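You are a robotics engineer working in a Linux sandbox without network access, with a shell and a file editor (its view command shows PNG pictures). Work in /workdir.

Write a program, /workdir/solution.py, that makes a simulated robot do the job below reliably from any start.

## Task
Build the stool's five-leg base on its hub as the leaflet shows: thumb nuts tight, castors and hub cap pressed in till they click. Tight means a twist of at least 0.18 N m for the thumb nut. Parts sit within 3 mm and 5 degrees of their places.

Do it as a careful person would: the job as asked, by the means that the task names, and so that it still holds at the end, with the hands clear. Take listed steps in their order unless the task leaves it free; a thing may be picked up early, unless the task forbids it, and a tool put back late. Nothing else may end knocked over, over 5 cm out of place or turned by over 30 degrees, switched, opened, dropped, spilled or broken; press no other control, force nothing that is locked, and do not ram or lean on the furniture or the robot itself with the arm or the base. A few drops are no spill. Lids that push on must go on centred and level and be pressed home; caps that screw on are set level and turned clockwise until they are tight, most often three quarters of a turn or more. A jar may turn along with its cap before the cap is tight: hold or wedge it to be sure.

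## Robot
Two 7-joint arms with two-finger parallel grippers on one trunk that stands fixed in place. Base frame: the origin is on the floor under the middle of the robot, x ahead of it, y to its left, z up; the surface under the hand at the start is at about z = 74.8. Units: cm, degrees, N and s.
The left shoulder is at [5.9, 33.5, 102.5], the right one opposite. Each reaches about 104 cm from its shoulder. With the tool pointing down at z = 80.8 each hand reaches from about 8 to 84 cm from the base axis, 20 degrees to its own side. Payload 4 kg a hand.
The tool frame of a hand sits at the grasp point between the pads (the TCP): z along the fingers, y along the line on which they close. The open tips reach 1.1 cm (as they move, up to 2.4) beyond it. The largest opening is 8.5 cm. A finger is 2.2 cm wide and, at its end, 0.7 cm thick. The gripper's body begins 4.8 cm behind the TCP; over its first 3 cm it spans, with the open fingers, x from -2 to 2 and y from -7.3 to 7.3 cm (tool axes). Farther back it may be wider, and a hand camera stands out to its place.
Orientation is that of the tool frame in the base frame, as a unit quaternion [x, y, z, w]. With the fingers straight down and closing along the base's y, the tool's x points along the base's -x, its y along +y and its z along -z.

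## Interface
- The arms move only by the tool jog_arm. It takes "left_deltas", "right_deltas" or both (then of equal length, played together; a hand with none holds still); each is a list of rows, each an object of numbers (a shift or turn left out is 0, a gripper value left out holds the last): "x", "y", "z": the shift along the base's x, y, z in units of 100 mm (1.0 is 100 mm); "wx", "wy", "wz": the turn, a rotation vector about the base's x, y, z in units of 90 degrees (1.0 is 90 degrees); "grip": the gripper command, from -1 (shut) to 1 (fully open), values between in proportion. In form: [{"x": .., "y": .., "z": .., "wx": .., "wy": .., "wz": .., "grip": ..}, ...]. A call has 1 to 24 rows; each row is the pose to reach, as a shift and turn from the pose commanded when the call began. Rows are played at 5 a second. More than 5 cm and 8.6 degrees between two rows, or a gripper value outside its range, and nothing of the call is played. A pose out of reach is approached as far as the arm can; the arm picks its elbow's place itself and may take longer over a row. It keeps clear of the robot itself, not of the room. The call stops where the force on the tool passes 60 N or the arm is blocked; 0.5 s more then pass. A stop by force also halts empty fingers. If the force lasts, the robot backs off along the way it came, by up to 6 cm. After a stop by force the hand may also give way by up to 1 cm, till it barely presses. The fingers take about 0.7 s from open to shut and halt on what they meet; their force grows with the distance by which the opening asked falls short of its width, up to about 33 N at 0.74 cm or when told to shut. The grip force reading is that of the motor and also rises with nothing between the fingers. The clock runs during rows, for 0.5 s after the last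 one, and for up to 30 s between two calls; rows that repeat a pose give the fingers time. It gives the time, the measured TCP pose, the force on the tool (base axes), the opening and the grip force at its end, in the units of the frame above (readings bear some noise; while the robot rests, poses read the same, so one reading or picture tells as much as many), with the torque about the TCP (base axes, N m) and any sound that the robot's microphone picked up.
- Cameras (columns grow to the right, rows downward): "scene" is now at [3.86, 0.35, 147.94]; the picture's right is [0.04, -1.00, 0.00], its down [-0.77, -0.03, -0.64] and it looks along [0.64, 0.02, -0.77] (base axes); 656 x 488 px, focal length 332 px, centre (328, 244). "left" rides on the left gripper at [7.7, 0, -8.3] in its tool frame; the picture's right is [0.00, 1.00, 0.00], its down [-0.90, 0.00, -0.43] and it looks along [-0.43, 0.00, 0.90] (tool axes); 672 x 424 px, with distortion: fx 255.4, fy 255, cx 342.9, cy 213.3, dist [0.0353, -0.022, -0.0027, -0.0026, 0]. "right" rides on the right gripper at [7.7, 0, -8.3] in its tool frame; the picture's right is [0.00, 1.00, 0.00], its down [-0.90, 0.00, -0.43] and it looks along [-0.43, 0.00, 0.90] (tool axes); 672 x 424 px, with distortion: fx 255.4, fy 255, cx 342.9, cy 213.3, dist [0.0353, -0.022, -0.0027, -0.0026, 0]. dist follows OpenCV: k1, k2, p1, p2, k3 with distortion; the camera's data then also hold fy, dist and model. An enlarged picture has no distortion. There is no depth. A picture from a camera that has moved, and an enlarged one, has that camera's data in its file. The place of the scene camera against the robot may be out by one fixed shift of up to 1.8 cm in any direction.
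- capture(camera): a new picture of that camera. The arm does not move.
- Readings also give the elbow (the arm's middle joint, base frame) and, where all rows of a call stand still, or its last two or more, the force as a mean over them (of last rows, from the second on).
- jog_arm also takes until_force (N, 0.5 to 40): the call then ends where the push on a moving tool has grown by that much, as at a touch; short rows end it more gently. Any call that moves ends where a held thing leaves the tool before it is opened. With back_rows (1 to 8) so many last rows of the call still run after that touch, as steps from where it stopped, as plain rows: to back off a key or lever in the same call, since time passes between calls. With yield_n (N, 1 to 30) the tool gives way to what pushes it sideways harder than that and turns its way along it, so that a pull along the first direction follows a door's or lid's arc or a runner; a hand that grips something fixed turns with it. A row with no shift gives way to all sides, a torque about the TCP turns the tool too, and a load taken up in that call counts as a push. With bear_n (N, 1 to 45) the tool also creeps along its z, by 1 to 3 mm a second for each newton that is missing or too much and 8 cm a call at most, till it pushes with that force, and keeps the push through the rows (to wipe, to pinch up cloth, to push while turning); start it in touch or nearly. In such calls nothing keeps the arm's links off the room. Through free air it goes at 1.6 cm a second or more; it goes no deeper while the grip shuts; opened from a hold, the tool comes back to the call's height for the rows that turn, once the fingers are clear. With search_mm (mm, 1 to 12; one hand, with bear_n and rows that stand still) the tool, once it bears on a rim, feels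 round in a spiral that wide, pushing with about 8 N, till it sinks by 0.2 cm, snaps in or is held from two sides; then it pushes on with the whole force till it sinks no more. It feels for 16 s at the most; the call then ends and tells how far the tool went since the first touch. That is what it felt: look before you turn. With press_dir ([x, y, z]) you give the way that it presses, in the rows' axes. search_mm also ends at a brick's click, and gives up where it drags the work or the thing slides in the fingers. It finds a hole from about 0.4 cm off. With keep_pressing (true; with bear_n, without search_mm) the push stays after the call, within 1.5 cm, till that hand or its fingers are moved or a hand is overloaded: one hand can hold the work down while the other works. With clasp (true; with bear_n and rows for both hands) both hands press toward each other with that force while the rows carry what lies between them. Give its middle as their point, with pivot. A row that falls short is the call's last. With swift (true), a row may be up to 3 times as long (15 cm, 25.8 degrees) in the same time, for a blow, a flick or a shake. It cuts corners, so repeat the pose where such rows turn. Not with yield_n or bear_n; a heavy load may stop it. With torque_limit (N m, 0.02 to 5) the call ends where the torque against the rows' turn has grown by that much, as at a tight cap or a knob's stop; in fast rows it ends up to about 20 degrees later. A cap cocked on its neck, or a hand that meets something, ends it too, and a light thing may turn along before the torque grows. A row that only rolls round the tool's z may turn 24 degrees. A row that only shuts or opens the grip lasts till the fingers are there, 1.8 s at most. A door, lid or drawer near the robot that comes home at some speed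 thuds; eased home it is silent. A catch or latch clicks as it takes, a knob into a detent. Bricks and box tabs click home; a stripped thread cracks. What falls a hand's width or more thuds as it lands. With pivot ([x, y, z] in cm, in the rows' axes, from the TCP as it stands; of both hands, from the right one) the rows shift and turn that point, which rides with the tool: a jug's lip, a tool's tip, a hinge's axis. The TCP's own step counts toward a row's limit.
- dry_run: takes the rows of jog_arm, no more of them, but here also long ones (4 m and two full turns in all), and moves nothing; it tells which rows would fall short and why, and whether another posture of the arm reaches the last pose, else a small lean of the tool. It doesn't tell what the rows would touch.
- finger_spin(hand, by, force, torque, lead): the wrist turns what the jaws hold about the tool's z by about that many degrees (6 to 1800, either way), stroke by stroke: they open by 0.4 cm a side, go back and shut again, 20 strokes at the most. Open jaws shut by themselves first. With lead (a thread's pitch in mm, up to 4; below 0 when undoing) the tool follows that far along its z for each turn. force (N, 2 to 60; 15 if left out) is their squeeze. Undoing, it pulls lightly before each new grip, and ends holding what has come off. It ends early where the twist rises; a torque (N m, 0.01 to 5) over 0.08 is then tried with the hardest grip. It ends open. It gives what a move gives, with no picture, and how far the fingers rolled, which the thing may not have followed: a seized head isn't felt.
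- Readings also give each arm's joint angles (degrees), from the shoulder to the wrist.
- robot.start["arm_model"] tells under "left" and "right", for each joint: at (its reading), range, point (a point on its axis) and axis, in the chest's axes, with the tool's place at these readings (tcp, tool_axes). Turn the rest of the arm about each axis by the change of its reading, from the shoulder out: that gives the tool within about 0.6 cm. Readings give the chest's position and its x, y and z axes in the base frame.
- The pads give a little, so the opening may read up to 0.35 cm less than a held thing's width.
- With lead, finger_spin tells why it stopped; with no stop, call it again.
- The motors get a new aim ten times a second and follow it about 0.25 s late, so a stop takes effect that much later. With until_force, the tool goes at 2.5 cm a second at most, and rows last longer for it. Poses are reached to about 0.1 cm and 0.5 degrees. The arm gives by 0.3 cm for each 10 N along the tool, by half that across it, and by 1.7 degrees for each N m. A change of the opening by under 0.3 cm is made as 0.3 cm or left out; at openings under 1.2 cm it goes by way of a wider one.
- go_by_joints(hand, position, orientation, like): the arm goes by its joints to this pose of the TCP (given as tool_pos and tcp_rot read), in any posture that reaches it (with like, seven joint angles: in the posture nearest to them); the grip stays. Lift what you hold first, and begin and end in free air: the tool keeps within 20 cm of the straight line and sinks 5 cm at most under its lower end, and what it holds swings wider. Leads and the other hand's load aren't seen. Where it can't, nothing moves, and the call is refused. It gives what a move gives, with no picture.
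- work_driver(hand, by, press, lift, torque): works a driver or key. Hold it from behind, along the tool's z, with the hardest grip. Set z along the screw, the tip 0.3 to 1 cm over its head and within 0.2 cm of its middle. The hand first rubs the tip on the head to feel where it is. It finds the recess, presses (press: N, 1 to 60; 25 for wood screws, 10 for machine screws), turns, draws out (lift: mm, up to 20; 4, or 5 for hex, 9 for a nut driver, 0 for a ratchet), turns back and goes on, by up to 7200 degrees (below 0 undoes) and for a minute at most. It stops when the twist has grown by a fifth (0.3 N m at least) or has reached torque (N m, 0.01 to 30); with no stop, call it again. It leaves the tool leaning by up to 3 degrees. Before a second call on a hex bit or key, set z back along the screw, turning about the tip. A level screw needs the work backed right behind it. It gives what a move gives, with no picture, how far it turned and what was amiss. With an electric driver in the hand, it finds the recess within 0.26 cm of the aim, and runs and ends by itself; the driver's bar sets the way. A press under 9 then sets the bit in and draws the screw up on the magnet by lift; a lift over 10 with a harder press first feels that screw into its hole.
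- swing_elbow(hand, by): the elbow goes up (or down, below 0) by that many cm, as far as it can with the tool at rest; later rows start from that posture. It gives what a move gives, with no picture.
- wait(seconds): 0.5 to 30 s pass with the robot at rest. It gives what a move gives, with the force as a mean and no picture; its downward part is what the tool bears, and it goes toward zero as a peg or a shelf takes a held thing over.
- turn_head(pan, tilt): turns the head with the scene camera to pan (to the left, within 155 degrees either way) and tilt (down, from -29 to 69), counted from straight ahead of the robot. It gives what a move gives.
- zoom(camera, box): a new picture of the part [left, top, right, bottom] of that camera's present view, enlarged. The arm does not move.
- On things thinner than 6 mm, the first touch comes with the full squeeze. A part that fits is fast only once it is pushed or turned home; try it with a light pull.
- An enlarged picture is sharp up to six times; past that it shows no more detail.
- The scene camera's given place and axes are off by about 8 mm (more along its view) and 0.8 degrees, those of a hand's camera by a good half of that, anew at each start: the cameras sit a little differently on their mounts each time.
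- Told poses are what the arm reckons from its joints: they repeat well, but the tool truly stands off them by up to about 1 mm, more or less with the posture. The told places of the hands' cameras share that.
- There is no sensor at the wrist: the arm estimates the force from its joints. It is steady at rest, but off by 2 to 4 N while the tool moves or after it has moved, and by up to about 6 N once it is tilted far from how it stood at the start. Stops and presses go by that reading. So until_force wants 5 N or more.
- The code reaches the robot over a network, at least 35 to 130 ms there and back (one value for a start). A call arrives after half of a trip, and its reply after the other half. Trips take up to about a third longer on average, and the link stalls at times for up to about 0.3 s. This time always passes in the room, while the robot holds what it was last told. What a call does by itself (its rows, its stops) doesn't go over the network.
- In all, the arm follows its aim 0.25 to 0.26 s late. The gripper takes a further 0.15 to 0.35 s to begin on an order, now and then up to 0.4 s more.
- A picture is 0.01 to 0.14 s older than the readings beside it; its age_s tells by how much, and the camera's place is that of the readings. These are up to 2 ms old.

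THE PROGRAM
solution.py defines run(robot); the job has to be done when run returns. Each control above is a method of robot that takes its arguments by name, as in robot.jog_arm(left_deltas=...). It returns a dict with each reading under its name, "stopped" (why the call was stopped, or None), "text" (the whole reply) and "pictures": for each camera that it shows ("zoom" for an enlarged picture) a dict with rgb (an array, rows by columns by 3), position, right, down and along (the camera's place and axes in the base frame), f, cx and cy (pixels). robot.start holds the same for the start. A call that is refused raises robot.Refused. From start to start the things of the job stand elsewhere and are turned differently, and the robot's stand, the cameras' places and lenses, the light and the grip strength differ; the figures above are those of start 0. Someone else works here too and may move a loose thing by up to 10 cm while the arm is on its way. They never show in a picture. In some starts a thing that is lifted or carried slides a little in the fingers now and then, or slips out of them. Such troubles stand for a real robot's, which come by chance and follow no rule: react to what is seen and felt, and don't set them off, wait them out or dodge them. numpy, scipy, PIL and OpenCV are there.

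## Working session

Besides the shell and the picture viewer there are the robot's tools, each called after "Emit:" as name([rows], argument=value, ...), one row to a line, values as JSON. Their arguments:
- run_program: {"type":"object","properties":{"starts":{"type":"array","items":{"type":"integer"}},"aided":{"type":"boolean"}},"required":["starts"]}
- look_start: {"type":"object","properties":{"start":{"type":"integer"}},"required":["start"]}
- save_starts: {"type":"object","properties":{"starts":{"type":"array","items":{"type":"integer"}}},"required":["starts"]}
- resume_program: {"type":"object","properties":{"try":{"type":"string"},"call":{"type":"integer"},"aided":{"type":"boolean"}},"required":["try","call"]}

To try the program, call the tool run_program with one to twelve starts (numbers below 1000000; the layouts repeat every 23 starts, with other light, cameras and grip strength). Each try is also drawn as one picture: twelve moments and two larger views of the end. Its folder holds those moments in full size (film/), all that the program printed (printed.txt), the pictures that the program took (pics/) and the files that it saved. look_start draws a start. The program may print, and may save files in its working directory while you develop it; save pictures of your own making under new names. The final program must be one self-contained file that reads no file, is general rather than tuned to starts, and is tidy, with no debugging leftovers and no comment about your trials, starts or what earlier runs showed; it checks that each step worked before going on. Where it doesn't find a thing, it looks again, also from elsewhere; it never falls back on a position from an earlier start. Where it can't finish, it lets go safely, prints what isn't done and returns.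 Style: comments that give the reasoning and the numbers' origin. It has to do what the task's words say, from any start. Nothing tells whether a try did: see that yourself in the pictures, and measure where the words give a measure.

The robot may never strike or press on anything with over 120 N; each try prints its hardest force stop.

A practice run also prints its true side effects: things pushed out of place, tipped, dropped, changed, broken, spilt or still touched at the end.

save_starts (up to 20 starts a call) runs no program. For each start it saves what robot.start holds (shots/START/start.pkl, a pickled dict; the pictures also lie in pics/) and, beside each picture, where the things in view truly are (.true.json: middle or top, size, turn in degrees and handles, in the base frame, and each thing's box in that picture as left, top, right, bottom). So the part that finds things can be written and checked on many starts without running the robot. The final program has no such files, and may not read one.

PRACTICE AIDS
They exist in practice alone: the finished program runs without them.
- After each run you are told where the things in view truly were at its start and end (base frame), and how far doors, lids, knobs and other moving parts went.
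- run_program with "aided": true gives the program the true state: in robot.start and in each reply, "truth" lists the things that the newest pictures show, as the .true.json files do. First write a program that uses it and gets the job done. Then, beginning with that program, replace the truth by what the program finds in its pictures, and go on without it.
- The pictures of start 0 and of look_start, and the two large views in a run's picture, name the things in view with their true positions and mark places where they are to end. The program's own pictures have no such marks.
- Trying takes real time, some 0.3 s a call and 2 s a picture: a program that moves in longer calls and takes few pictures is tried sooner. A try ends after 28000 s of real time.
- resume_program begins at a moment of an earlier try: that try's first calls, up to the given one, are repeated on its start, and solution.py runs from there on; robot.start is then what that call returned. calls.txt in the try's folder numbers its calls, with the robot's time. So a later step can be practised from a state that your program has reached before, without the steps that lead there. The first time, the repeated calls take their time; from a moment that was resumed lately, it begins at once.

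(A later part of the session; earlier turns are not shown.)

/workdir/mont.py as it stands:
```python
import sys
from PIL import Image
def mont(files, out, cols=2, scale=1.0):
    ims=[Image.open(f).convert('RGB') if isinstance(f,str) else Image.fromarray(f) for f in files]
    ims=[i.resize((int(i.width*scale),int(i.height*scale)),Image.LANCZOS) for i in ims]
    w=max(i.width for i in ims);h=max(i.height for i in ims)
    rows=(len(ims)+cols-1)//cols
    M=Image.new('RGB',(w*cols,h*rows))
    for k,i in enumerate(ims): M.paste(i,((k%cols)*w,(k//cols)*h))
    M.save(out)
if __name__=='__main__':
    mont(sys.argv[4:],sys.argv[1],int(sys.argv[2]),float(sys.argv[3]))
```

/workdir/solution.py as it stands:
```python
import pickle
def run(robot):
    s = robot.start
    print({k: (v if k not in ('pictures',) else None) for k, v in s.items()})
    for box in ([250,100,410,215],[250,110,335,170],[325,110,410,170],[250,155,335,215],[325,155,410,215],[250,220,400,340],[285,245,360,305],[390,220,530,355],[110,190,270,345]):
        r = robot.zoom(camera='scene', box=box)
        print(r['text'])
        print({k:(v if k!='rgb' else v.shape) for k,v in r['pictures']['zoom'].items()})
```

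View /workdir/tmp/a.png

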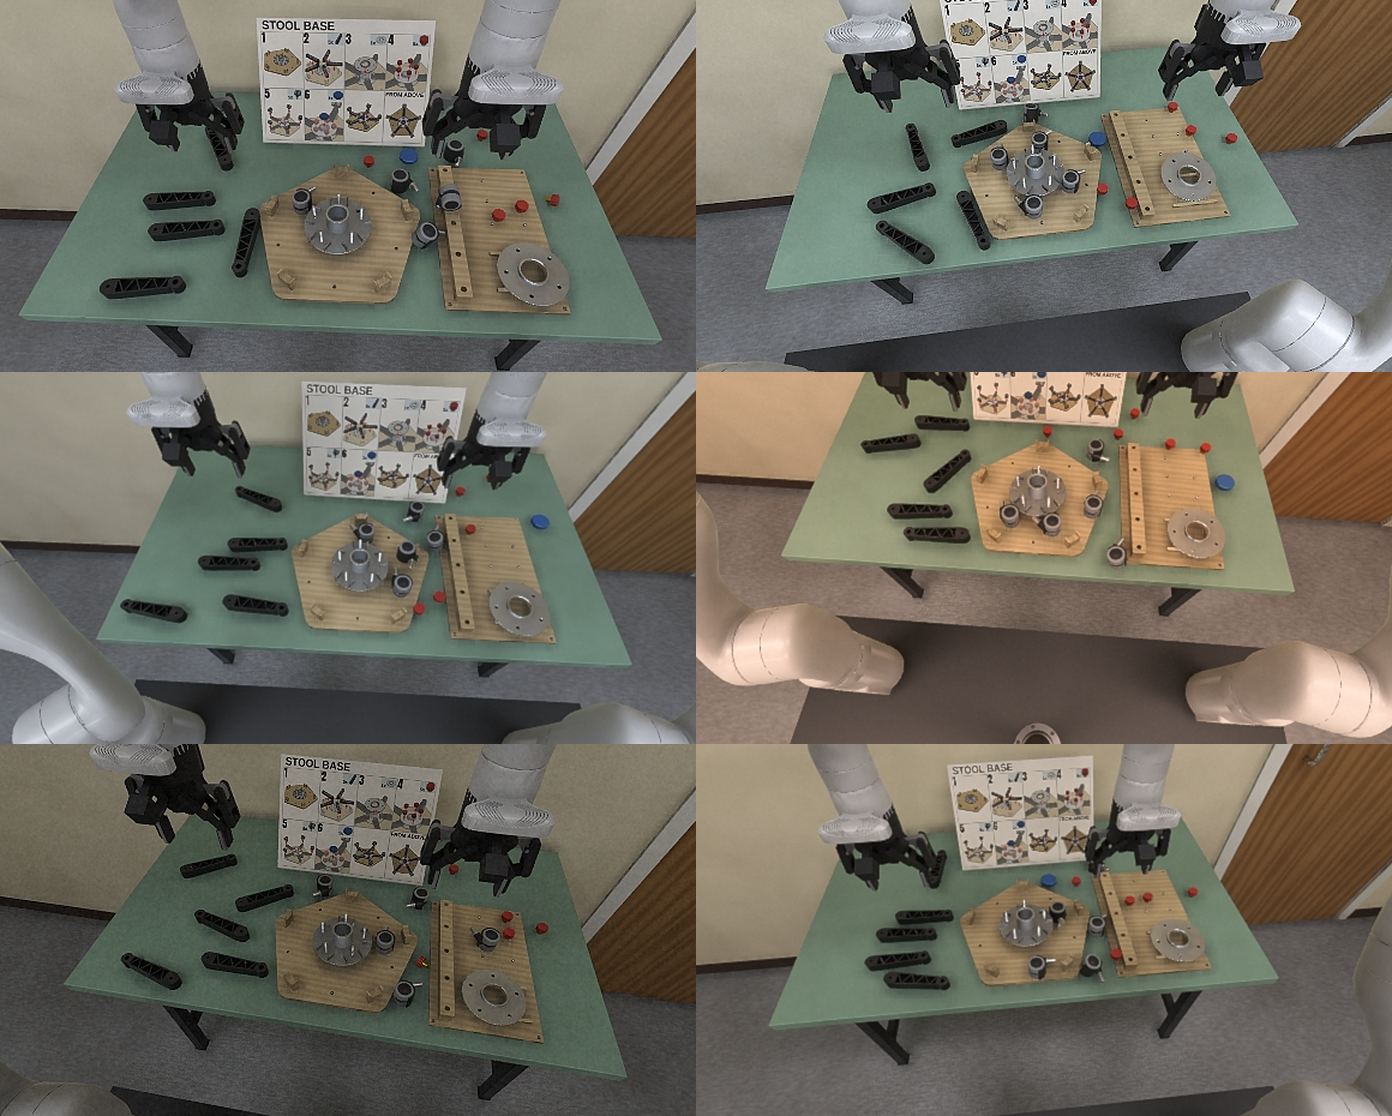

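View /workdir/tmp/b.png

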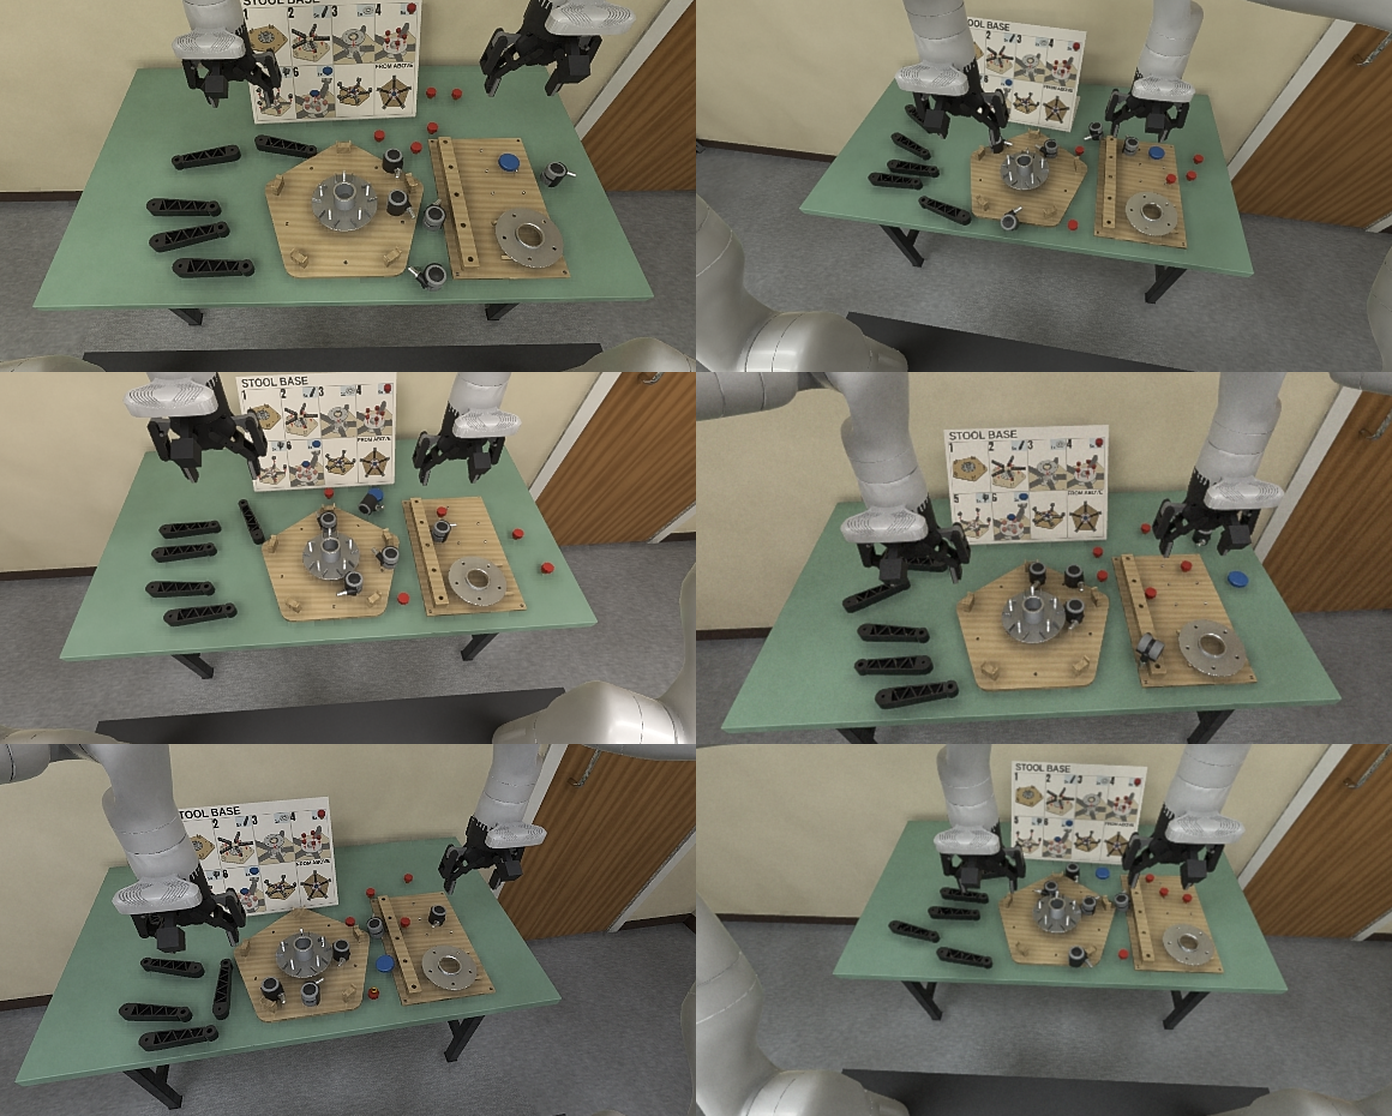

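```bash
cd /workdir; python3 -c "
from PIL import Image
im=Image.open('runs/002_start0/film.png'); print(im.size)
im.crop((0,im.height//2-50,im.width,im.height)).save('tmp/a.png')
print(Image.open('runs/002_start0/film/00_0s.png').size)
"; cat runs/002_start0/calls.txt | head -5; pip list 2>/dev/null | head -30; which gcc g++ cc
```

```text
(1280, 1000)
(640, 400)
1 0.1 s zoom
2 0.1 s zoom
3 0.2 s zoom
4 0.2 s zoom
5 0.3 s zoomwhich: no gcc in (/usr/local/sbin:/usr/local/bin:/usr/sbin:/usr/bin:/sbin:/bin)
which: no g++ in (/usr/local/sbin:/usr/local/bin:/usr/sbin:/usr/bin:/sbin:/bin)
which: no cc in (/usr/local/sbin:/usr/local/bin:/usr/sbin:/usr/bin:/sbin:/bin)
```

View /workdir/tmp/a.png

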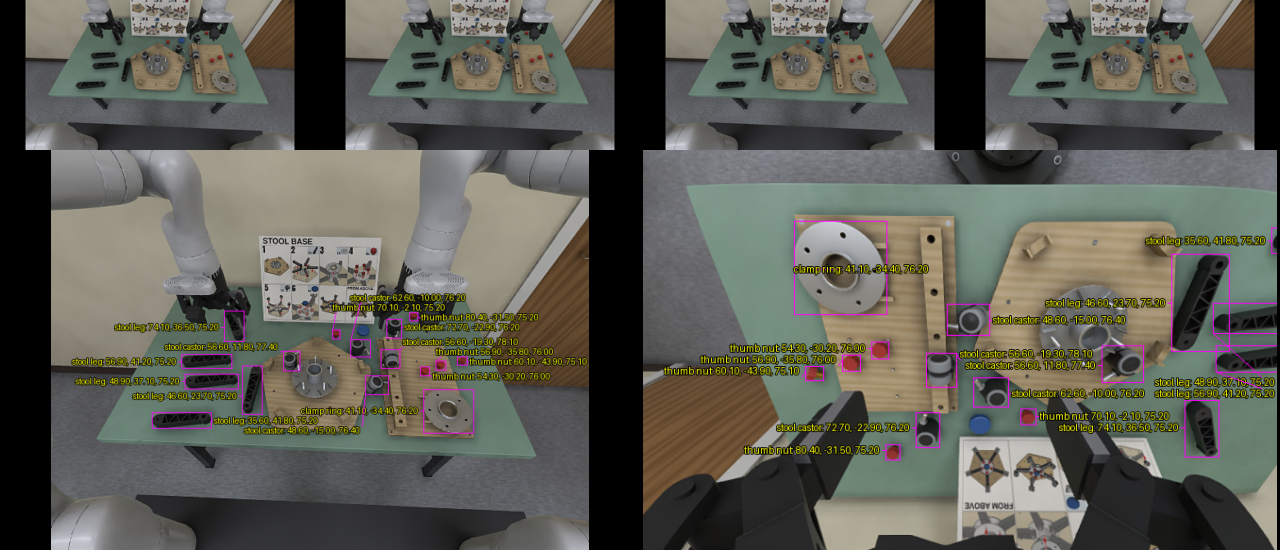

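```bash
cd /workdir; mkdir -p dev; cat > dev/x0.py <<'EOF'
import numpy as np, cv2, pickle, time
from scipy.spatial.transform import Rotation as Rot
def Rz(a): return Rot.from_euler('z',a,degrees=True).as_matrix()
DOWN=np.diag([-1.,1,-1])
class B:
    def __init__(s,robot):
        s.r=robot; s.last=robot.start; s.shots=[]
    def call(s,name,**k):
        t=time.time()
        r=getattr(s.r,name)(**k)
        if 'left_tool_pos' in r: s.last=r
        s.dt=time.time()-t
        return r
    def pose(s,h):
        return np.array(s.last[h+'_tool_pos']),Rot.from_quat(s.last[h+'_tcp_rot']).as_matrix()
    def move(s,h,p,R=None,grip=None,step=4.5,via=None,**k):
        p0,R0=s.pose(h); p=np.array(p,float)
        R=R0 if R is None else R
        rv=Rot.from_matrix(R@R0.T).as_rotvec(degrees=True)
        n=max(1,int(np.ceil(max(np.linalg.norm(p-p0)/step,np.linalg.norm(rv)/8.0))))
        rows=[]
        for i in range(1,n+1):
            d=(p-p0)*i/n/10; w=rv*i/n/90
            row=dict(x=d[0],y=d[1],z=d[2],wx=w[0],wy=w[1],wz=w[2])
            if grip is not None: row['grip']=grip
            rows.append({a:float(b) for a,b in row.items()})
        r=s.call('jog_arm',**{h+'_deltas':rows},**k)
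        return r
    def show(s,h,tag=''):
        r=s.last
        print(tag,'t',r['clock'],r[h+'_tool_pos'],r[h+'_tcp_rot'],'F',r[h+'_force'],'T',r[h+'_torque'],'w',r[h+'_grip_width'],r[h+'_gripper_force'],'q',r[h+'_joint angles'],r['stopped'],'dt %.1f'%s.dt)
    def snap(s,cam,tag,box=None):
        r=s.call('capture',camera=cam) if box is None else s.call('zoom',camera=cam,box=[float(b) for b in box])
        pic=dict(r['pictures'][cam if box is None else 'zoom']); pic['tag']=tag; pic['cam']=cam
        if cam!='scene': pic['tool']=s.pose(cam)
        s.shots.append(pic); return pic
    def save(s): pickle.dump(s.shots,open('shots.pkl','wb'))
def proj(pic,X):
    d=np.asarray(X,float)-pic['position']; z=d@pic['along']
    return np.stack([pic['cx']+pic['f']*(d@pic['right'])/z,pic['cy']+pic['f']*(d@pic['down'])/z],-1)
EOF
cat dev/x0.py > solution.py; cat >> solution.py <<'EOF'
def run(robot):
    b=B(robot)
    r=b.move('left',[40,40,105],DOWN); print(r['text']); print(r.keys(), r['pictures'].keys()); b.show('left')
    r=robot.capture(camera='right'); print(r['text'], r.keys())
    hub=np.array([51.,3.,78.])
    for yaw,hh in ((0,14),(60,14),(120,14),(180,14),(240,14),(120,22)):
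        R=Rz(yaw)@DOWN
        try:
            r=b.move('right',hub+[0,0,hh]-R[:,0]*1.0,R); b.show('right',yaw)
        except robot.Refused as e: print('refused',e)
        p=b.snap('right',f'hub{yaw}')
        c=proj(p,hub); s=p['f']*8/np.linalg.norm(hub-p['position'])
        z=b.snap('right',f'hubz{yaw}',[c[0]-s*1.4,c[1]-s,c[0]+s*1.4,c[1]+s]); print(z['rgb'].shape,z['f'],z['cx'],z['cy'],c,s,b.dt)
    r=robot.dry_run(right_deltas=[{'x':3.0},{'x':6.0},{'wz':2}]); print(r)
    b.save()
EOF
```

```text
(no output)
```

Emit:
run_program(starts=[0])

```text
start 0: the program ran to its end; ended at 11 s after 21 calls; force stops 0; side effects: none; picture: runs/003_start0/film.png
truly, at the start (base frame, cm): stool leg middle [46.6, 23.7, 75.2], turned 179.0 degrees; stool leg middle [35.6, 41.8, 75.2], turned -84.0 degrees; stool leg middle [48.9, 37.1, 75.2], turned -82.0 degrees; stool leg middle [56.9, 41.2, 75.2], turned -83.0 degrees; stool leg middle [74.1, 36.5, 75.2], turned 31.0 degrees; clamp ring middle [41.1, -34.4, 76.2], turned -70.0 degrees; thumb nut middle [70.1, -2.1, 75.2], turned 72.0 degrees; stool castor middle [62.6, -10.0, 76.2], turned 124.0 degrees; thumb nut middle [54.3, -30.2, 76.0], turned 26.0 degrees; stool castor middle [48.6, -15.0, 76.4], turned 178.0 degrees; thumb nut middle [56.9, -35.8, 76.0], turned -86.0 degrees; stool castor middle [56.6, 11.8, 77.4], turned -139.0 degrees; thumb nut middle [80.4, -31.5, 75.2], turned 94.0 degrees; stool castor middle [56.6, -19.3, 78.1], turned -90.0 degrees; thumb nut middle [60.1, -43.9, 75.1], turned -52.0 degrees; stool castor middle [72.7, -22.9, 76.2], turned 70.0 degrees
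truly, at the end (base frame, cm): stool leg middle [46.6, 23.7, 75.2], turned 179.0 degrees; stool leg middle [35.6, 41.8, 75.2], turned -84.0 degrees; stool leg middle [48.9, 37.1, 75.2], turned -82.0 degrees; stool leg middle [56.9, 41.2, 75.2], turned -83.0 degrees; stool leg middle [74.1, 36.5, 75.2], turned 31.0 degrees; clamp ring middle [41.1, -34.4, 76.2], turned -70.0 degrees; thumb nut middle [70.1, -2.1, 75.2], turned 72.0 degrees; stool castor middle [62.6, -10.0, 76.2], turned 124.0 degrees; thumb nut middle [54.3, -30.2, 76.0], turned 26.0 degrees; stool castor middle [48.6, -15.0, 76.4], turned 178.0 degrees; thumb nut middle [56.9, -35.8, 76.0], turned -86.0 degrees; stool castor middle [56.6, 11.8, 77.4], turned -139.0 degrees; thumb nut middle [80.4, -31.5, 75.2], turned 94.0 degrees; stool castor middle [56.6, -19.3, 78.1], turned -90.0 degrees; stool castor middle [72.7, -22.9, 76.2], turned 70.0 degrees; hub cap middle [72.5, -12.0, 74.9], turned 9.0 degrees
t_tcp_rot', 'right_force', 'right_torque', 'right_grip_width', 'right_gripper_force', 'right_joint angles', 'right_elbow', "left joints allow a turn about the tool's z of", 'chest position', 'chest axes', 'head pan, tilt', 'pictures']) dict_keys([])
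 t 1.8 [39.97, 39.96, 105.02] [0.002, 1.0, -0.001, 0.001] F [-0.9, 1.2, -0.2] T [-0.12, -0.28, -0.01] w 8.51 0.0 q [-66.0, 15.5, -67.8, 98.1, 14.6, 76.3, 175.6] None dt 0.6
taken dict_keys(['stopped', 'text', 'taken', 'pictures'])
0 t 3.6 [51.91, 3.06, 91.96] [0.0, 1.0, -0.002, -0.001] F [-0.7, 0.6, -2.0] T [0.06, -0.17, -0.08] w 8.51 0.1 q [21.9, 47.9, -35.3, 64.9, 26.4, 74.9, 125.2] None dt 0.5
(422, 672, 3) 618.8 334.9 304.1 [342.86067565 174.26682373] 87.77310921918095 0.36812329292297363
60 t 5.9 [51.54, 3.8, 92.04] [-0.499, 0.866, 0.002, 0.001] F [2.3, 0.0, -2.2] T [0.04, 0.4, 0.0] w 8.51 0.0 q [15.6, 54.2, -55.8, 64.4, 42.6, 80.7, 175.2] None dt 0.9
(422, 672, 3) 619.4 331.2 306.4 [344.35827699 173.34436586] 87.647786567841 0.3938484191894531
120 t 7.8 [51.26, 3.75, 91.96] [-0.614, 0.789, 0.002, 0.0] F [0.0, -0.1, -1.0] T [0.09, 0.1, 0.03] w 8.51 0.1 q [14.8, 83.0, -116.4, 65.1, 94.6, 116.6, 175.3] None dt 0.7
(422, 672, 3) 618.5 331.8 300.4 [344.10328617 175.74388815] 87.74927540337058 0.3653683662414551
180 t 8.7 [51.31, 3.77, 91.97] [-0.614, 0.79, 0.002, 0.0] F [-0.1, 0.4, -0.7] T [-0.03, -0.03, 0.15] w 8.51 0.1 q [14.9, 83.0, -116.3, 64.9, 94.6, 116.6, 175.3] None dt 0.3
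(422, 672, 3) 618.5 331.2 301.3 [344.45432967 175.42504174] 87.76436358040614 0.38223934173583984
240 t 9.6 [51.31, 3.77, 91.97] [-0.614, 0.79, 0.002, 0.0] F [-0.2, 0.4, -0.8] T [-0.03, -0.04, 0.16] w 8.51 0.0 q [14.9, 83.0, -116.3, 64.9, 94.6, 116.6, 175.3] None dt 0.3
(422, 672, 3) 618.5 331.2 301.3 [344.42966552 175.42504174] 87.76436358040614 0.35776758193969727
120 t 10.4 [51.31, 3.78, 91.96] [-0.614, 0.79, 0.002, 0.0] F [-0.1, 0.3, -0.7] T [-0.01, -0.03, 0.15] w 8.51 0.1 q [14.9, 83.0, -116.3, 64.9, 94.6, 116.6, 175.3] None dt 0.3
(422, 672, 3) 618.2 331.2 301.2 [344.43044126 175.4826009 ] 87.80039134813387 0.35164427757263184
{'stopped': None, 'text': 'right hand would fall short: row 1, 2, 3 (row 1: joint 6, 7 at its end (1 is at the shoulder); short by 29.9 cm and 0.0 degrees; another posture of the arm reaches the last pose)', 'right hand would fall short': 'row 1, 2, 3 (row 1: joint 6, 7 at its end (1 is at the shoulder); short by 29.9 cm and 0.0 degrees; another posture of the arm reaches the last pose)', 'pictures': {}}
```

```bash
cd /workdir; head -c 1200 runs/003_start0/printed.txt; ls runs/003_start0 runs/003_start0/pics | head -20; python3 mont.py tmp/a.png 2 1 runs/003_start0/pics/00[3-4]_*.png runs/003_start0/pics/00[7-9]_*.png runs/003_start0/pics/010_*.png
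```

```text
clock: 1.8
left_tool_pos: [39.97, 39.96, 105.02]
left_tcp_rot: [0.002, 1.0, -0.001, 0.001]
left_force: [-0.9, 1.2, -0.2]
left_torque: [-0.12, -0.28, -0.01]
left_grip_width: 8.51
left_gripper_force: 0.0
left_joint angles: [-66.0, 15.5, -67.8, 98.1, 14.6, 76.3, 175.6]
left_elbow: [9.47, 43.11, 143.21]
right_tool_pos: [43.37, -15.33, 107.48]
right_tcp_rot: [0.0, 1.0, 0.001, 0.0]
right_force: [1.2, 0.1, -1.4]
right_torque: [0.04, 0.2, -0.21]
right_grip_width: 8.51
right_gripper_force: 0.0
right_joint angles: [-5.2, 18.8, -42.7, 83.7, 12.7, 82.4, 142.4]
right_elbow: [19.11, -34.92, 142.4]
left joints allow a turn about the tool's z of: [50.0, -360.0]
chest position: [-0.02, 0.0, 102.46]
chest axes: [[1.0, 0.0, 0.0], [0.0, 1.0, 0.0], [0.0, 0.0, 1.0]]
head pan, tilt: [2.1, 50.5]
dict_keys(['stopped', 'text', 'clock', 'left_tool_pos', 'left_tcp_rot', 'left_force', 'left_torque', 'left_grip_width', 'left_gripper_force', 'left_joint angles', 'left_elbow', 'right_tool_pos', 'right_tcp_rot', 'right_force', 'right_torque', 'right_grip_width', 'right_gripper_force', 'right_joint angles', 'right_elbow', "left joints allow a turn about the tool's z of", 'chest position', 'chest axes', 'head pan, truns/003_start0:
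calls.txt
film
film.png
pics
printed.txt
shots.pkl
solution.py

runs/003_start0/pics:
000_left.json
000_left.png
000_right.json
000_right.png
000_scene.json
000_scene.png
002_right.json
002_right.png
004_right.json
004_right.pngTraceback (most recent call last):
  File "/workdir/mont.py", line 12, in <module>
    mont(sys.argv[4:],sys.argv[1],int(sys.argv[2]),float(sys.argv[3]))
    ~~~~^^^^^^^^^^^^^^^^^^^^^^^^^^^^^^^^^^^^^^^^^^^^^^^^^^^^^^^^^^^^^^
  File "/workdir/mont.py", line 4, in mont
    ims=[Image.open(f).convert('RGB') if isinstance(f,str) else Image.fromarray(f) for f in files]
         ~~~~~~~~~~^^^
    fp = builtins.open(filename, "rb")
FileNotFoundError: [Errno 2] No such file or directory: 'runs/003_start0/pics/010_*.png'
```

View /workdir/tmp/a.png

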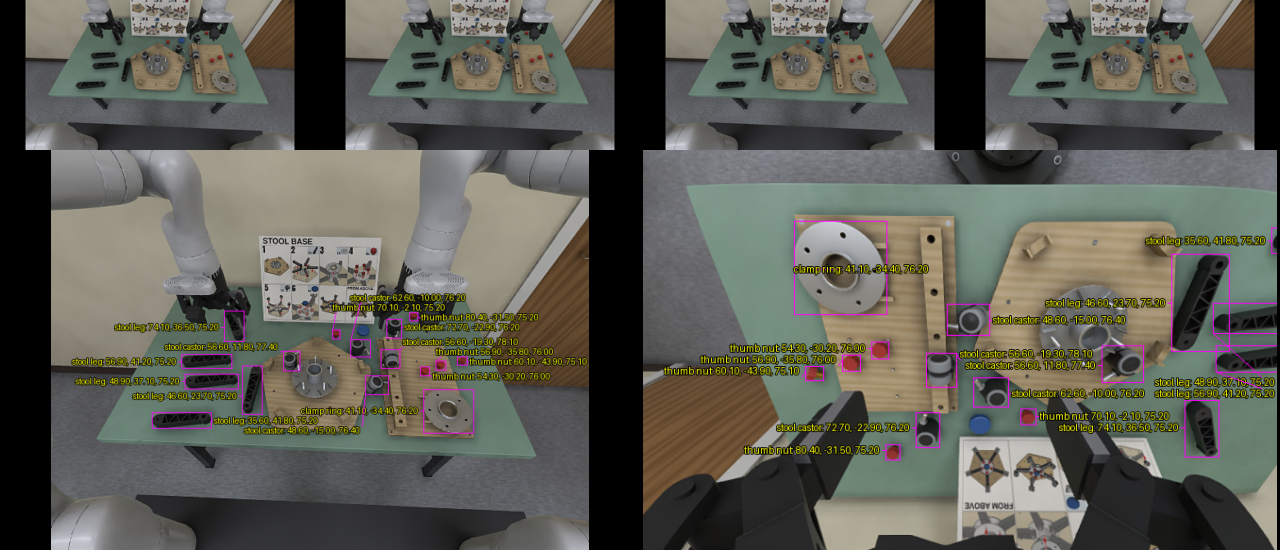

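```bash
cd /workdir; cat > sh.py <<'EOF'
import sys,pickle,glob
from mont import mont
# sh.py run cols scale idx...
run=sorted(glob.glob(f'runs/{int(sys.argv[1].split("_")[0]):03d}_start{sys.argv[1].split("_")[1] if "_" in sys.argv[1] else "*"}'))[0]
S=pickle.load(open(run+'/shots.pkl','rb'))
if len(sys.argv)==2: print([(i,s['tag']) for i,s in enumerate(S)])
else:
    sel=[S[int(i)] if i.lstrip('-').isdigit() else [s for s in S if s['tag']==i][0] for i in sys.argv[4:]]
    mont([s['rgb'] for s in sel],'tmp/a.png',int(sys.argv[2]),float(sys.argv[3])); print([s['tag'] for s in sel])
EOF
python3 sh.py 3 2 1 0 1 4 5
```

```text
['hub0', 'hubz0', 'hub120', 'hubz120']
```

View /workdir/tmp/a.png

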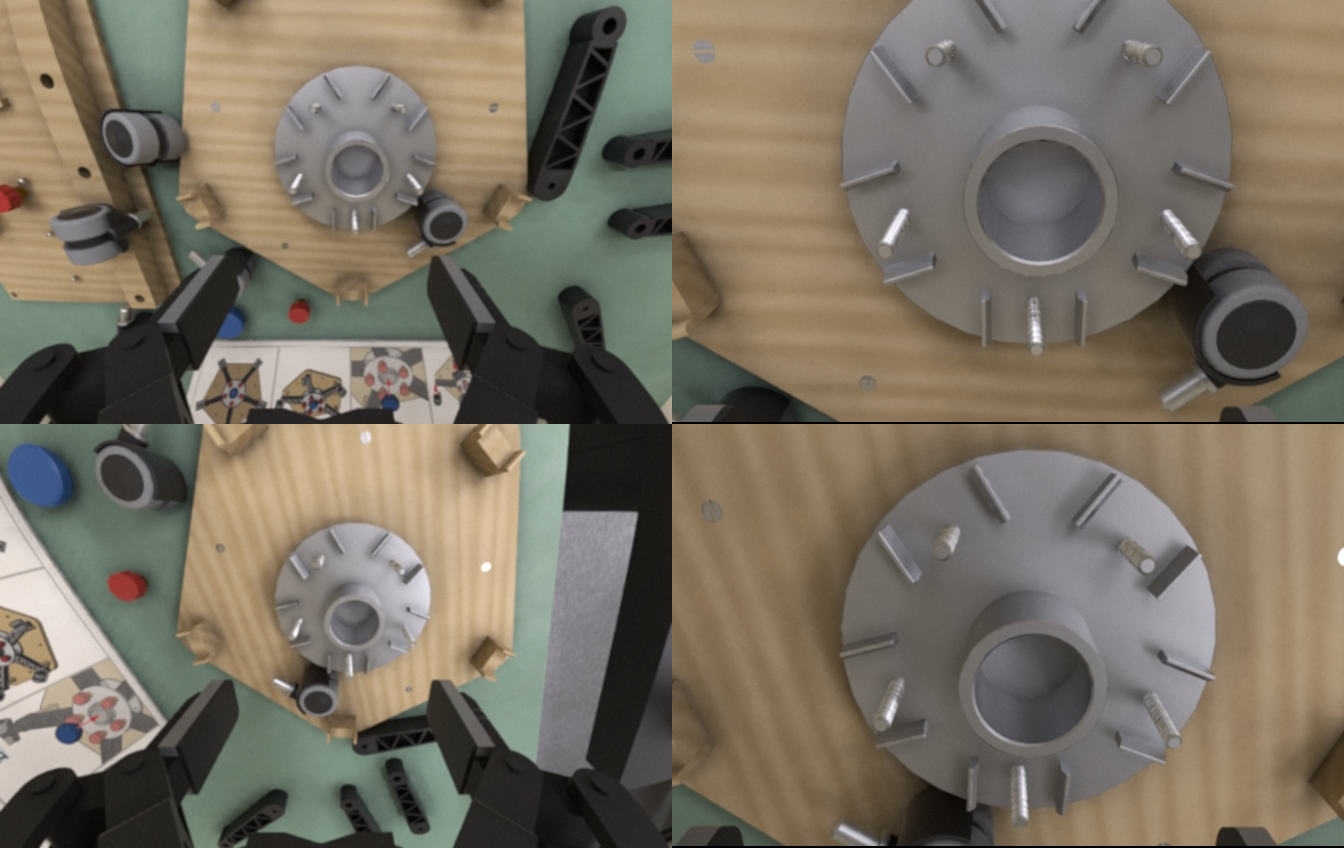

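```bash
cd /workdir; cat > dev/k0.py <<'EOF'
class Chain:
    def __init__(self, model, chest):
        self.at = np.array(model["at"], float)
        self.point = np.array(model["point"], float) + chest
        self.axis = np.array(model["axis"], float)
        self.axis /= np.linalg.norm(self.axis, axis=1)[:, None]
        self.lo, self.hi = np.array(model["range"], float).T
        self.tcp = np.array(model["tcp"], float) + chest
        self.axes = Rot.from_matrix(np.array(model["tool_axes"], float).T).as_matrix()
        self.cross = np.array([np.cross(np.eye(3), a) for a in self.axis])
    def forward(self, q):
        q = np.radians(np.atleast_2d(q) - self.at)
        R, t = np.tile(np.eye(3), (len(q), 1, 1)), np.zeros((len(q), 3))
        points, axes = [], []
        for j, K in enumerate(self.cross):
            points.append(R @ self.point[j] + t)
            axes.append(R @ self.axis[j])
            R = R @ (np.eye(3) + np.sin(q[:, j, None, None]) * K + (1 - np.cos(q[:, j, None, None])) * (K @ K))
            t = points[-1] - R @ self.point[j]
        return R @ self.tcp + t, R @ self.axes, np.stack(points, 1), np.stack(axes, 1)
    def solve(self, q, p, R, rounds=25):
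        q = np.array(np.atleast_2d(q), float)
        for _ in range(rounds):
            p1, R1, points, axes = self.forward(q)
            e = np.hstack([(p - p1) / 30, Rot.from_matrix(R @ R1.transpose(0, 2, 1)).as_rotvec()])
            J = np.concatenate([np.cross(axes, p1[:, None] - points) / 30, axes], 2).transpose(0, 2, 1)
            dq = (J.transpose(0, 2, 1) @ np.linalg.solve(J @ J.transpose(0, 2, 1) + 1e-3 * np.eye(6), e[..., None]))[..., 0]
            dq *= np.minimum(1, 0.5 / (np.abs(dq).max(1, keepdims=True) + 1e-9))
            q += np.degrees(dq)
        return q, np.linalg.norm(e, axis=1)
EOF
cat dev/x0.py dev/k0.py > tmp/t.py; cat >> tmp/t.py <<'EOF'
st=pickle.load(open('shots/0/start.pkl','rb'))
np.set_printoptions(precision=2,suppress=True,linewidth=150)
for h in ('left','right'):
    c=Chain(st['arm_model'][h],np.array(st['chest position']))
    p,R,P,A=c.forward(np.zeros(7)); print(h,p,R[0],P[0],A[0],sep='\n')
c=Chain(st['arm_model']['right'],np.array(st['chest position']))
print(c.forward([21.9, 47.9, -35.3, 64.9, 26.4, 74.9, 125.2])[0], c.forward([14.8, 83.0, -116.4, 65.1, 94.6, 116.6, 175.3])[0])
print(c.solve(c.at,np.array([52,3,92.]),DOWN))
EOF
python3 tmp/t.py
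```

```text
left
[[  5.98  32.86 206.92]]
[[-1. -0. -0.]
 [ 0. -1. -0.]
 [-0. -0.  1.]]
[[  5.98  33.    89.62]
 [  5.98  33.54 102.46]
 [  5.98  34.17 123.49]
 [  5.99  33.54 144.54]
 [  5.99  32.9  165.38]
 [  5.99  32.88 175.97]
 [  5.98  32.86 192.72]]
[[ 0.  0. -1.]
 [ 0.  1.  0.]
 [ 0. -0.  1.]
 [ 0.  1.  0.]
 [ 0. -0.  1.]
 [-0.  1.  0.]
 [-0. -0.  1.]]
right
[[  5.97 -32.86 206.92]]
[[-1. -0. -0.]
 [ 0. -1. -0.]
 [-0. -0.  1.]]
[[  5.98 -33.    89.62]
 [  5.98 -33.54 102.46]
 [  5.98 -34.18 123.49]
 [  5.98 -33.54 144.54]
 [  5.98 -32.9  165.38]
 [  5.98 -32.89 175.97]
 [  5.97 -32.87 192.72]]
[[ 0.  0.  1.]
 [-0.  1.  0.]
 [ 0.  0. -1.]
 [ 0.  1.  0.]
 [-0.  0. -1.]
 [ 0.  1.  0.]
 [ 0.  0. -1.]]
[[51.95  3.02 91.97]] [[51.23  3.76 91.98]]
(array([[ 20.45,  48.64, -38.7 ,  65.01,  29.  ,  75.42, 123.71]]), array([0.]))
```

```bash
cd /workdir; cat > dev/x1.py <<'EOF'
def Ry(a): return Rot.from_euler('y',a,degrees=True).as_matrix()
def Rx(a): return Rot.from_euler('x',a,degrees=True).as_matrix()
def ik(b,h,p,R):
    c=b.chain[h]; sg=1 if h=='right' else -1
    w=p-31*R[:,2]; az=np.degrees(np.arctan2(w[1]+sg*33.5,w[0]-6))
    seeds=[[sg*az+d,30,-d,80,q5,q6,0] for d in (0,-30,30) for q5,q6 in ((0,70),(80,70),(-80,70),(0,-40))]
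    q,e=c.solve(seeds,p,R,40); q[:,[0,2,4,6]]=(q[:,[0,2,4,6]]+180)%360-180
    m=np.minimum(q-c.lo,c.hi-q).min(1)
    cost=(e>1e-3)*1000+np.maximum(0,15-m)*10+np.abs(q[:,2])*0.2+np.abs(q[:,4])*0.05+(q[:,5]<0)*20
    i=np.argmin(cost); return q[i],e[i],m[i]
def go(b,h,p,R):
    p=np.array(p,float)
    q,e,m=ik(b,h,p,R)
    try:
        b.call('go_by_joints',hand=h,position=[float(v) for v in p],orientation=[float(v) for v in Rot.from_matrix(R).as_quat()],like=[float(v) for v in q])
    except b.r.Refused as ex:
        print('refused',ex,q.round(),e,m); return False
    b.show(h,str(p.round(2))+str(q.round()))
    return True
CAMP=np.array([7.7,0,-8.3])
def lookpose(X,d,yaw,tilt=0,roll=0):
    R=Rz(yaw)@DOWN@Ry(tilt)@Rx(roll)
    v=np.array([-0.22,0,0.975])
    return np.array(X)-R@(CAMP+d*v),R
def zoomat(b,h,tag,X,r,full=True):
    p=b.snap(h,tag)
    c=proj(p,X); s=p['f']*r/((np.array(X)-p['position'])@p['along'])
    return b.snap(h,tag+'z',[max(0,c[0]-s*1.58),max(0,c[1]-s),min(672,c[0]+s*1.58),min(424,c[1]+s)])
def mk(robot):
    b=B(robot); st=robot.start
    b.chain={h:Chain(st['arm_model'][h],np.array(st['chest position'])) for h in ('left','right')}
    return b
EOF
cat dev/x0.py dev/k0.py dev/x1.py > solution.py; cat >> solution.py <<'EOF'
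def run(robot):
    b=mk(robot)
    hub=np.array([51.,3.7,78.])
    go(b,'left',[35,50,105],Rz(90)@DOWN)
    b.snap('scene','scene')
    for h in ('right','left'):
        sg=-1 if h=='right' else 1
        for yaw,d,tilt in ((20,22,0),(90,20,0),(160,22,0),(230,20,0),(-70,20,0),(90,32,0),(70,24,-30),(130,24,25)):
            p,R=lookpose(hub,d,sg*yaw,tilt)
            if go(b,h,p,R): zoomat(b,h,f'hub_{h}_{yaw}_{d}_{tilt}',hub,7.5)
        if h=='right':
            for name,X,r in (('ring',[41.1,-34.4,76.2],7.5),('castor',[62.6,-10,76.2],4.5),('castor4',[56.6,-19.3,78.1],4.5),('nut',[54.3,-30.2,76],2),('nut5',[60.1,-43.9,75.1],2),('cap',[72.5,-12,75],3),('kit',[50,-28,75],16)):
                for yaw,tilt in ((0,0),(-90,0),(-180,0),(-30,-30)):
                    p,R=lookpose(X,32 if name=='kit' else 21,yaw,tilt)
                    if p[0]>68 : continue
                    if go(b,h,p,R): zoomat(b,h,f'{name}_{yaw}_{tilt}',X,r)
            go(b,'right',[35,-50,105],Rz(-90)@DOWN)
        else:
            for name,X,r in (('leg',[48.9,37.1,75.2],6),):
                for yaw,tilt in ((0,0),(90,0),(180,0),(10,-30)):
                    p,R=lookpose(X,21,yaw,tilt)
                    if go(b,h,p,R): zoomat(b,h,f'{name}_{yaw}_{tilt}',X,r if yaw!=90 else 9)
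            go(b,'left',[35,50,105],Rz(90)@DOWN)
    b.snap('scene','leaf',[360,165,400,210])
    b.snap('scene','leaf2',[325,165,365,210])
    b.save()
EOF
```

```text
(no output)
```

Emit:
run_program(starts=[0], aided=true)

```text
start 0: the program ran to its end; ended at 277 s after 138 calls; force stops 0; side effects: none; picture: runs/004_start0/film.png
truly, at the start (base frame, cm): stool leg middle [46.6, 23.7, 75.2], turned 179.0 degrees; stool leg middle [35.6, 41.8, 75.2], turned -84.0 degrees; stool leg middle [48.9, 37.1, 75.2], turned -82.0 degrees; stool leg middle [56.9, 41.2, 75.2], turned -83.0 degrees; stool leg middle [74.1, 36.5, 75.2], turned 31.0 degrees; clamp ring middle [41.1, -34.4, 76.2], turned -70.0 degrees; thumb nut middle [70.1, -2.1, 75.2], turned 72.0 degrees; stool castor middle [62.6, -10.0, 76.2], turned 124.0 degrees; thumb nut middle [54.3, -30.2, 76.0], turned 26.0 degrees; stool castor middle [48.6, -15.0, 76.4], turned 178.0 degrees; thumb nut middle [56.9, -35.8, 76.0], turned -86.0 degrees; stool castor middle [56.6, 11.8, 77.4], turned -139.0 degrees; thumb nut middle [80.4, -31.5, 75.2], turned 94.0 degrees; stool castor middle [56.6, -19.3, 78.1], turned -90.0 degrees; thumb nut middle [60.1, -43.9, 75.1], turned -52.0 degrees; stool castor middle [72.7, -22.9, 76.2], turned 70.0 degrees
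truly, at the end (base frame, cm): stool leg middle [46.6, 23.7, 75.2], turned 179.0 degrees; stool leg middle [35.6, 41.8, 75.2], turned -84.0 degrees; stool leg middle [48.9, 37.1, 75.2], turned -82.0 degrees; stool leg middle [56.9, 41.2, 75.2], turned -83.0 degrees; stool leg middle [74.1, 36.5, 75.2], turned 31.0 degrees; clamp ring middle [41.1, -34.4, 76.2], turned -70.0 degrees; thumb nut middle [70.1, -2.1, 75.2], turned 72.0 degrees; stool castor middle [62.6, -10.0, 76.2], turned 124.0 degrees; thumb nut middle [54.3, -30.2, 76.0], turned 26.0 degrees; stool castor middle [48.6, -15.0, 76.4], turned 178.0 degrees; thumb nut middle [56.9, -35.8, 76.0], turned -86.0 degrees; stool castor middle [56.6, 11.8, 77.4], turned -139.0 degrees; thumb nut middle [80.4, -31.5, 75.2], turned 94.0 degrees; stool castor middle [56.6, -19.3, 78.1], turned -90.0 degrees; thumb nut middle [60.1, -43.9, 75.1], turned -52.0 degrees; stool castor middle [72.7, -22.9, 76.2], turned 70.0 degrees
 2.6, 59.2, 58.0] None dt 1.5
[48.31  4.68 91.15][ 34.  34.   0.  85.  -0.  61. -13.] t 206.2 [48.27, 4.71, 91.19] [0.985, -0.175, 0.001, 0.001] F [-0.4, 0.7, 0.0] T [0.09, -0.22, 0.01] w 8.51 0.0 q [33.8, 33.7, 0.3, 85.4, -0.3, 60.8, -13.3] None dt 1.6
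[48.88  1.17 89.2 ][ 39.  38.   4.  81.  -3.  61. -84.] t 210.5 [48.9, 1.19, 89.2] [0.907, 0.422, -0.001, 0.0] F [0.5, 0.5, 0.3] T [0.04, 0.06, -0.03] w 8.51 0.0 q [39.3, 38.1, 5.1, 81.2, -3.7, 60.8, -83.4] None dt 1.5
[52.13  0.6  89.2 ][  39.   42.    7.   74.   -5.   64. -141.] t 214.3 [52.12, 0.57, 89.18] [0.574, 0.819, 0.0, 0.0] F [-0.6, 0.5, 0.5] T [0.0, -0.15, -0.26] w 8.51 0.0 q [39.8, 41.9, 8.9, 74.2, -6.5, 64.5, -140.3] None dt 1.3
[ 51.     4.36 100.9 ][32. 32.  0. 69. -0. 79. 58.] t 225.0 [51.03, 4.36, 100.87] [-0.706, 0.708, -0.001, -0.001] F [-0.2, -0.3, -0.2] T [0.13, -0.03, -0.2] w 8.51 0.1 q [31.5, 32.3, -1.3, 69.1, 0.6, 78.4, 57.5] None dt 4.0
[49.13 -1.43 92.29][52. 50. -0. 59. 25. 88. 53.] t 227.2 [49.18, -1.38, 92.3] [-0.553, 0.792, 0.148, 0.212] F [-0.6, -0.4, -1.5] T [0.28, -0.16, -0.22] w 8.51 0.0 q [51.8, 49.8, -0.7, 59.6, 25.5, 87.8, 52.9] None dt 0.8
[45.49 10.27 90.66][ 20.  18.  -3. 121. -30.  21.  54.] t 231.4 [45.48, 10.24, 90.63] [0.884, -0.414, 0.198, 0.092] F [1.2, -0.7, 1.2] T [0.41, 0.07, -0.01] w 8.51 0.2 q [16.9, 18.3, -6.3, 121.1, -28.0, 20.3, 52.4] None dt 1.7
[51.98 37.1  87.38][  20.   35.   38.   99.  -26.   55. -151.] t 242.5 [51.98, 37.12, 87.33] [0.002, 1.0, 0.0, 0.0] F [-0.5, -0.5, -0.5] T [0.16, -0.1, 0.07] w 8.51 0.1 q [19.9, 35.2, 38.5, 99.3, -26.0, 54.7, -150.9] None dt 4.1
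[48.9  40.18 87.38][ -9.  29.   1. 103.  -0.  48. 100.] t 255.9 [48.91, 40.18, 87.37] [-0.706, 0.708, -0.001, -0.002] F [0.1, -0.4, -0.9] T [0.11, 0.08, 0.16] w 8.51 0.0 q [-10.8, 28.8, -1.5, 103.3, 0.7, 48.1, 99.2] None dt 4.3
[45.82 37.1  87.38][ -6.  25.  -0. 110.   0.  45.   6.] t 261.4 [45.83, 37.08, 87.38] [1.0, 0.001, 0.001, 0.0] F [-0.5, 0.6, -0.4] T [0.23, 0.0, -0.16] w 8.51 0.0 q [-5.0, 25.0, 1.5, 110.2, -1.0, 44.7, 6.9] None dt 1.9
[45.53 36.51 87.28][-22.  18. -24. 139. 117.  13.  56.] t 268.2 [45.51, 36.55, 87.25] [-0.086, 0.962, 0.022, 0.259] F [0.0, -1.4, -1.0] T [0.3, -0.25, 0.11] w 8.51 0.0 q [-21.9, 18.2, -24.2, 139.7, 118.6, 13.7, 54.4] None dt 2.5
[ 35.  50. 105.][-33.   5.  -2. 101.   0.  74. 120.] t 276.7 [35.02, 50.03, 105.02] [0.707, -0.707, 0.001, 0.0] F [-1.2, 0.5, -0.6] T [0.14, -0.12, -0.13] w 8.51 0.0 q [-36.2, 4.7, -6.0, 100.9, 0.4, 74.3, 120.2] None dt 2.7
```

```bash
cd /workdir; python3 sh.py 4 3 0.75 castor_0_0z castor_-90_0z castor_-180_0z castor4_0_0z castor4_-90_0z castor4_-30_-30z nut5_0_0z nut5_-90_0z nut_-30_-30z ring_-30_-30z leg_0_0z kit_-90_0z; python3 sh.py 4 | head -c 1500
```

```text
['castor_0_0z', 'castor_-90_0z', 'castor_-180_0z', 'castor4_0_0z', 'castor4_-90_0z', 'castor4_-30_-30z', 'nut5_0_0z', 'nut5_-90_0z', 'nut_-30_-30z', 'ring_-30_-30z', 'leg_0_0z', 'kit_-90_0z']
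[(0, 'scene'), (1, 'hub_right_20_22_0'), (2, 'hub_right_20_22_0z'), (3, 'hub_right_90_20_0'), (4, 'hub_right_90_20_0z'), (5, 'hub_right_160_22_0'), (6, 'hub_right_160_22_0z'), (7, 'hub_right_230_20_0'), (8, 'hub_right_230_20_0z'), (9, 'hub_right_-70_20_0'), (10, 'hub_right_-70_20_0z'), (11, 'hub_right_90_32_0'), (12, 'hub_right_90_32_0z'), (13, 'hub_right_70_24_-30'), (14, 'hub_right_70_24_-30z'), (15, 'hub_right_130_24_25'), (16, 'hub_right_130_24_25z'), (17, 'ring_0_0'), (18, 'ring_0_0z'), (19, 'ring_-90_0'), (20, 'ring_-90_0z'), (21, 'ring_-180_0'), (22, 'ring_-180_0z'), (23, 'ring_-30_-30'), (24, 'ring_-30_-30z'), (25, 'castor_0_0'), (26, 'castor_0_0z'), (27, 'castor_-90_0'), (28, 'castor_-90_0z'), (29, 'castor_-180_0'), (30, 'castor_-180_0z'), (31, 'castor_-30_-30'), (32, 'castor_-30_-30z'), (33, 'castor4_0_0'), (34, 'castor4_0_0z'), (35, 'castor4_-90_0'), (36, 'castor4_-90_0z'), (37, 'castor4_-180_0'), (38, 'castor4_-180_0z'), (39, 'castor4_-30_-30'), (40, 'castor4_-30_-30z'), (41, 'nut_0_0'), (42, 'nut_0_0z'), (43, 'nut_-90_0'), (44, 'nut_-90_0z'), (45, 'nut_-180_0'), (46, 'nut_-180_0z'), (47, 'nut_-30_-30'), (48, 'nut_-30_-30z'), (49, 'nut5_0_0'), (50, 'nut5_0_0z'), (51, 'nut5_-90_0'), (52, 'nut5_-90_0z'), (53, 'nut5_-180_0'), (54, 'nut5_-180_0z'), (55, 'nut5_-30_-30'), (56, 'nut5_-30_-30z'), (57, 'kit_0_0'), (58, 'kit_0_0z'), (59, 'kit_-90_0'), (60, 'kit_-90_0z'), (61, 'kit_-180_0'), (62, 'kit_-180_0z'), (63, 'kit_-30_-30'), (64, 'kit_-30_-30z'), (65, 'hub_left_20_22
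```

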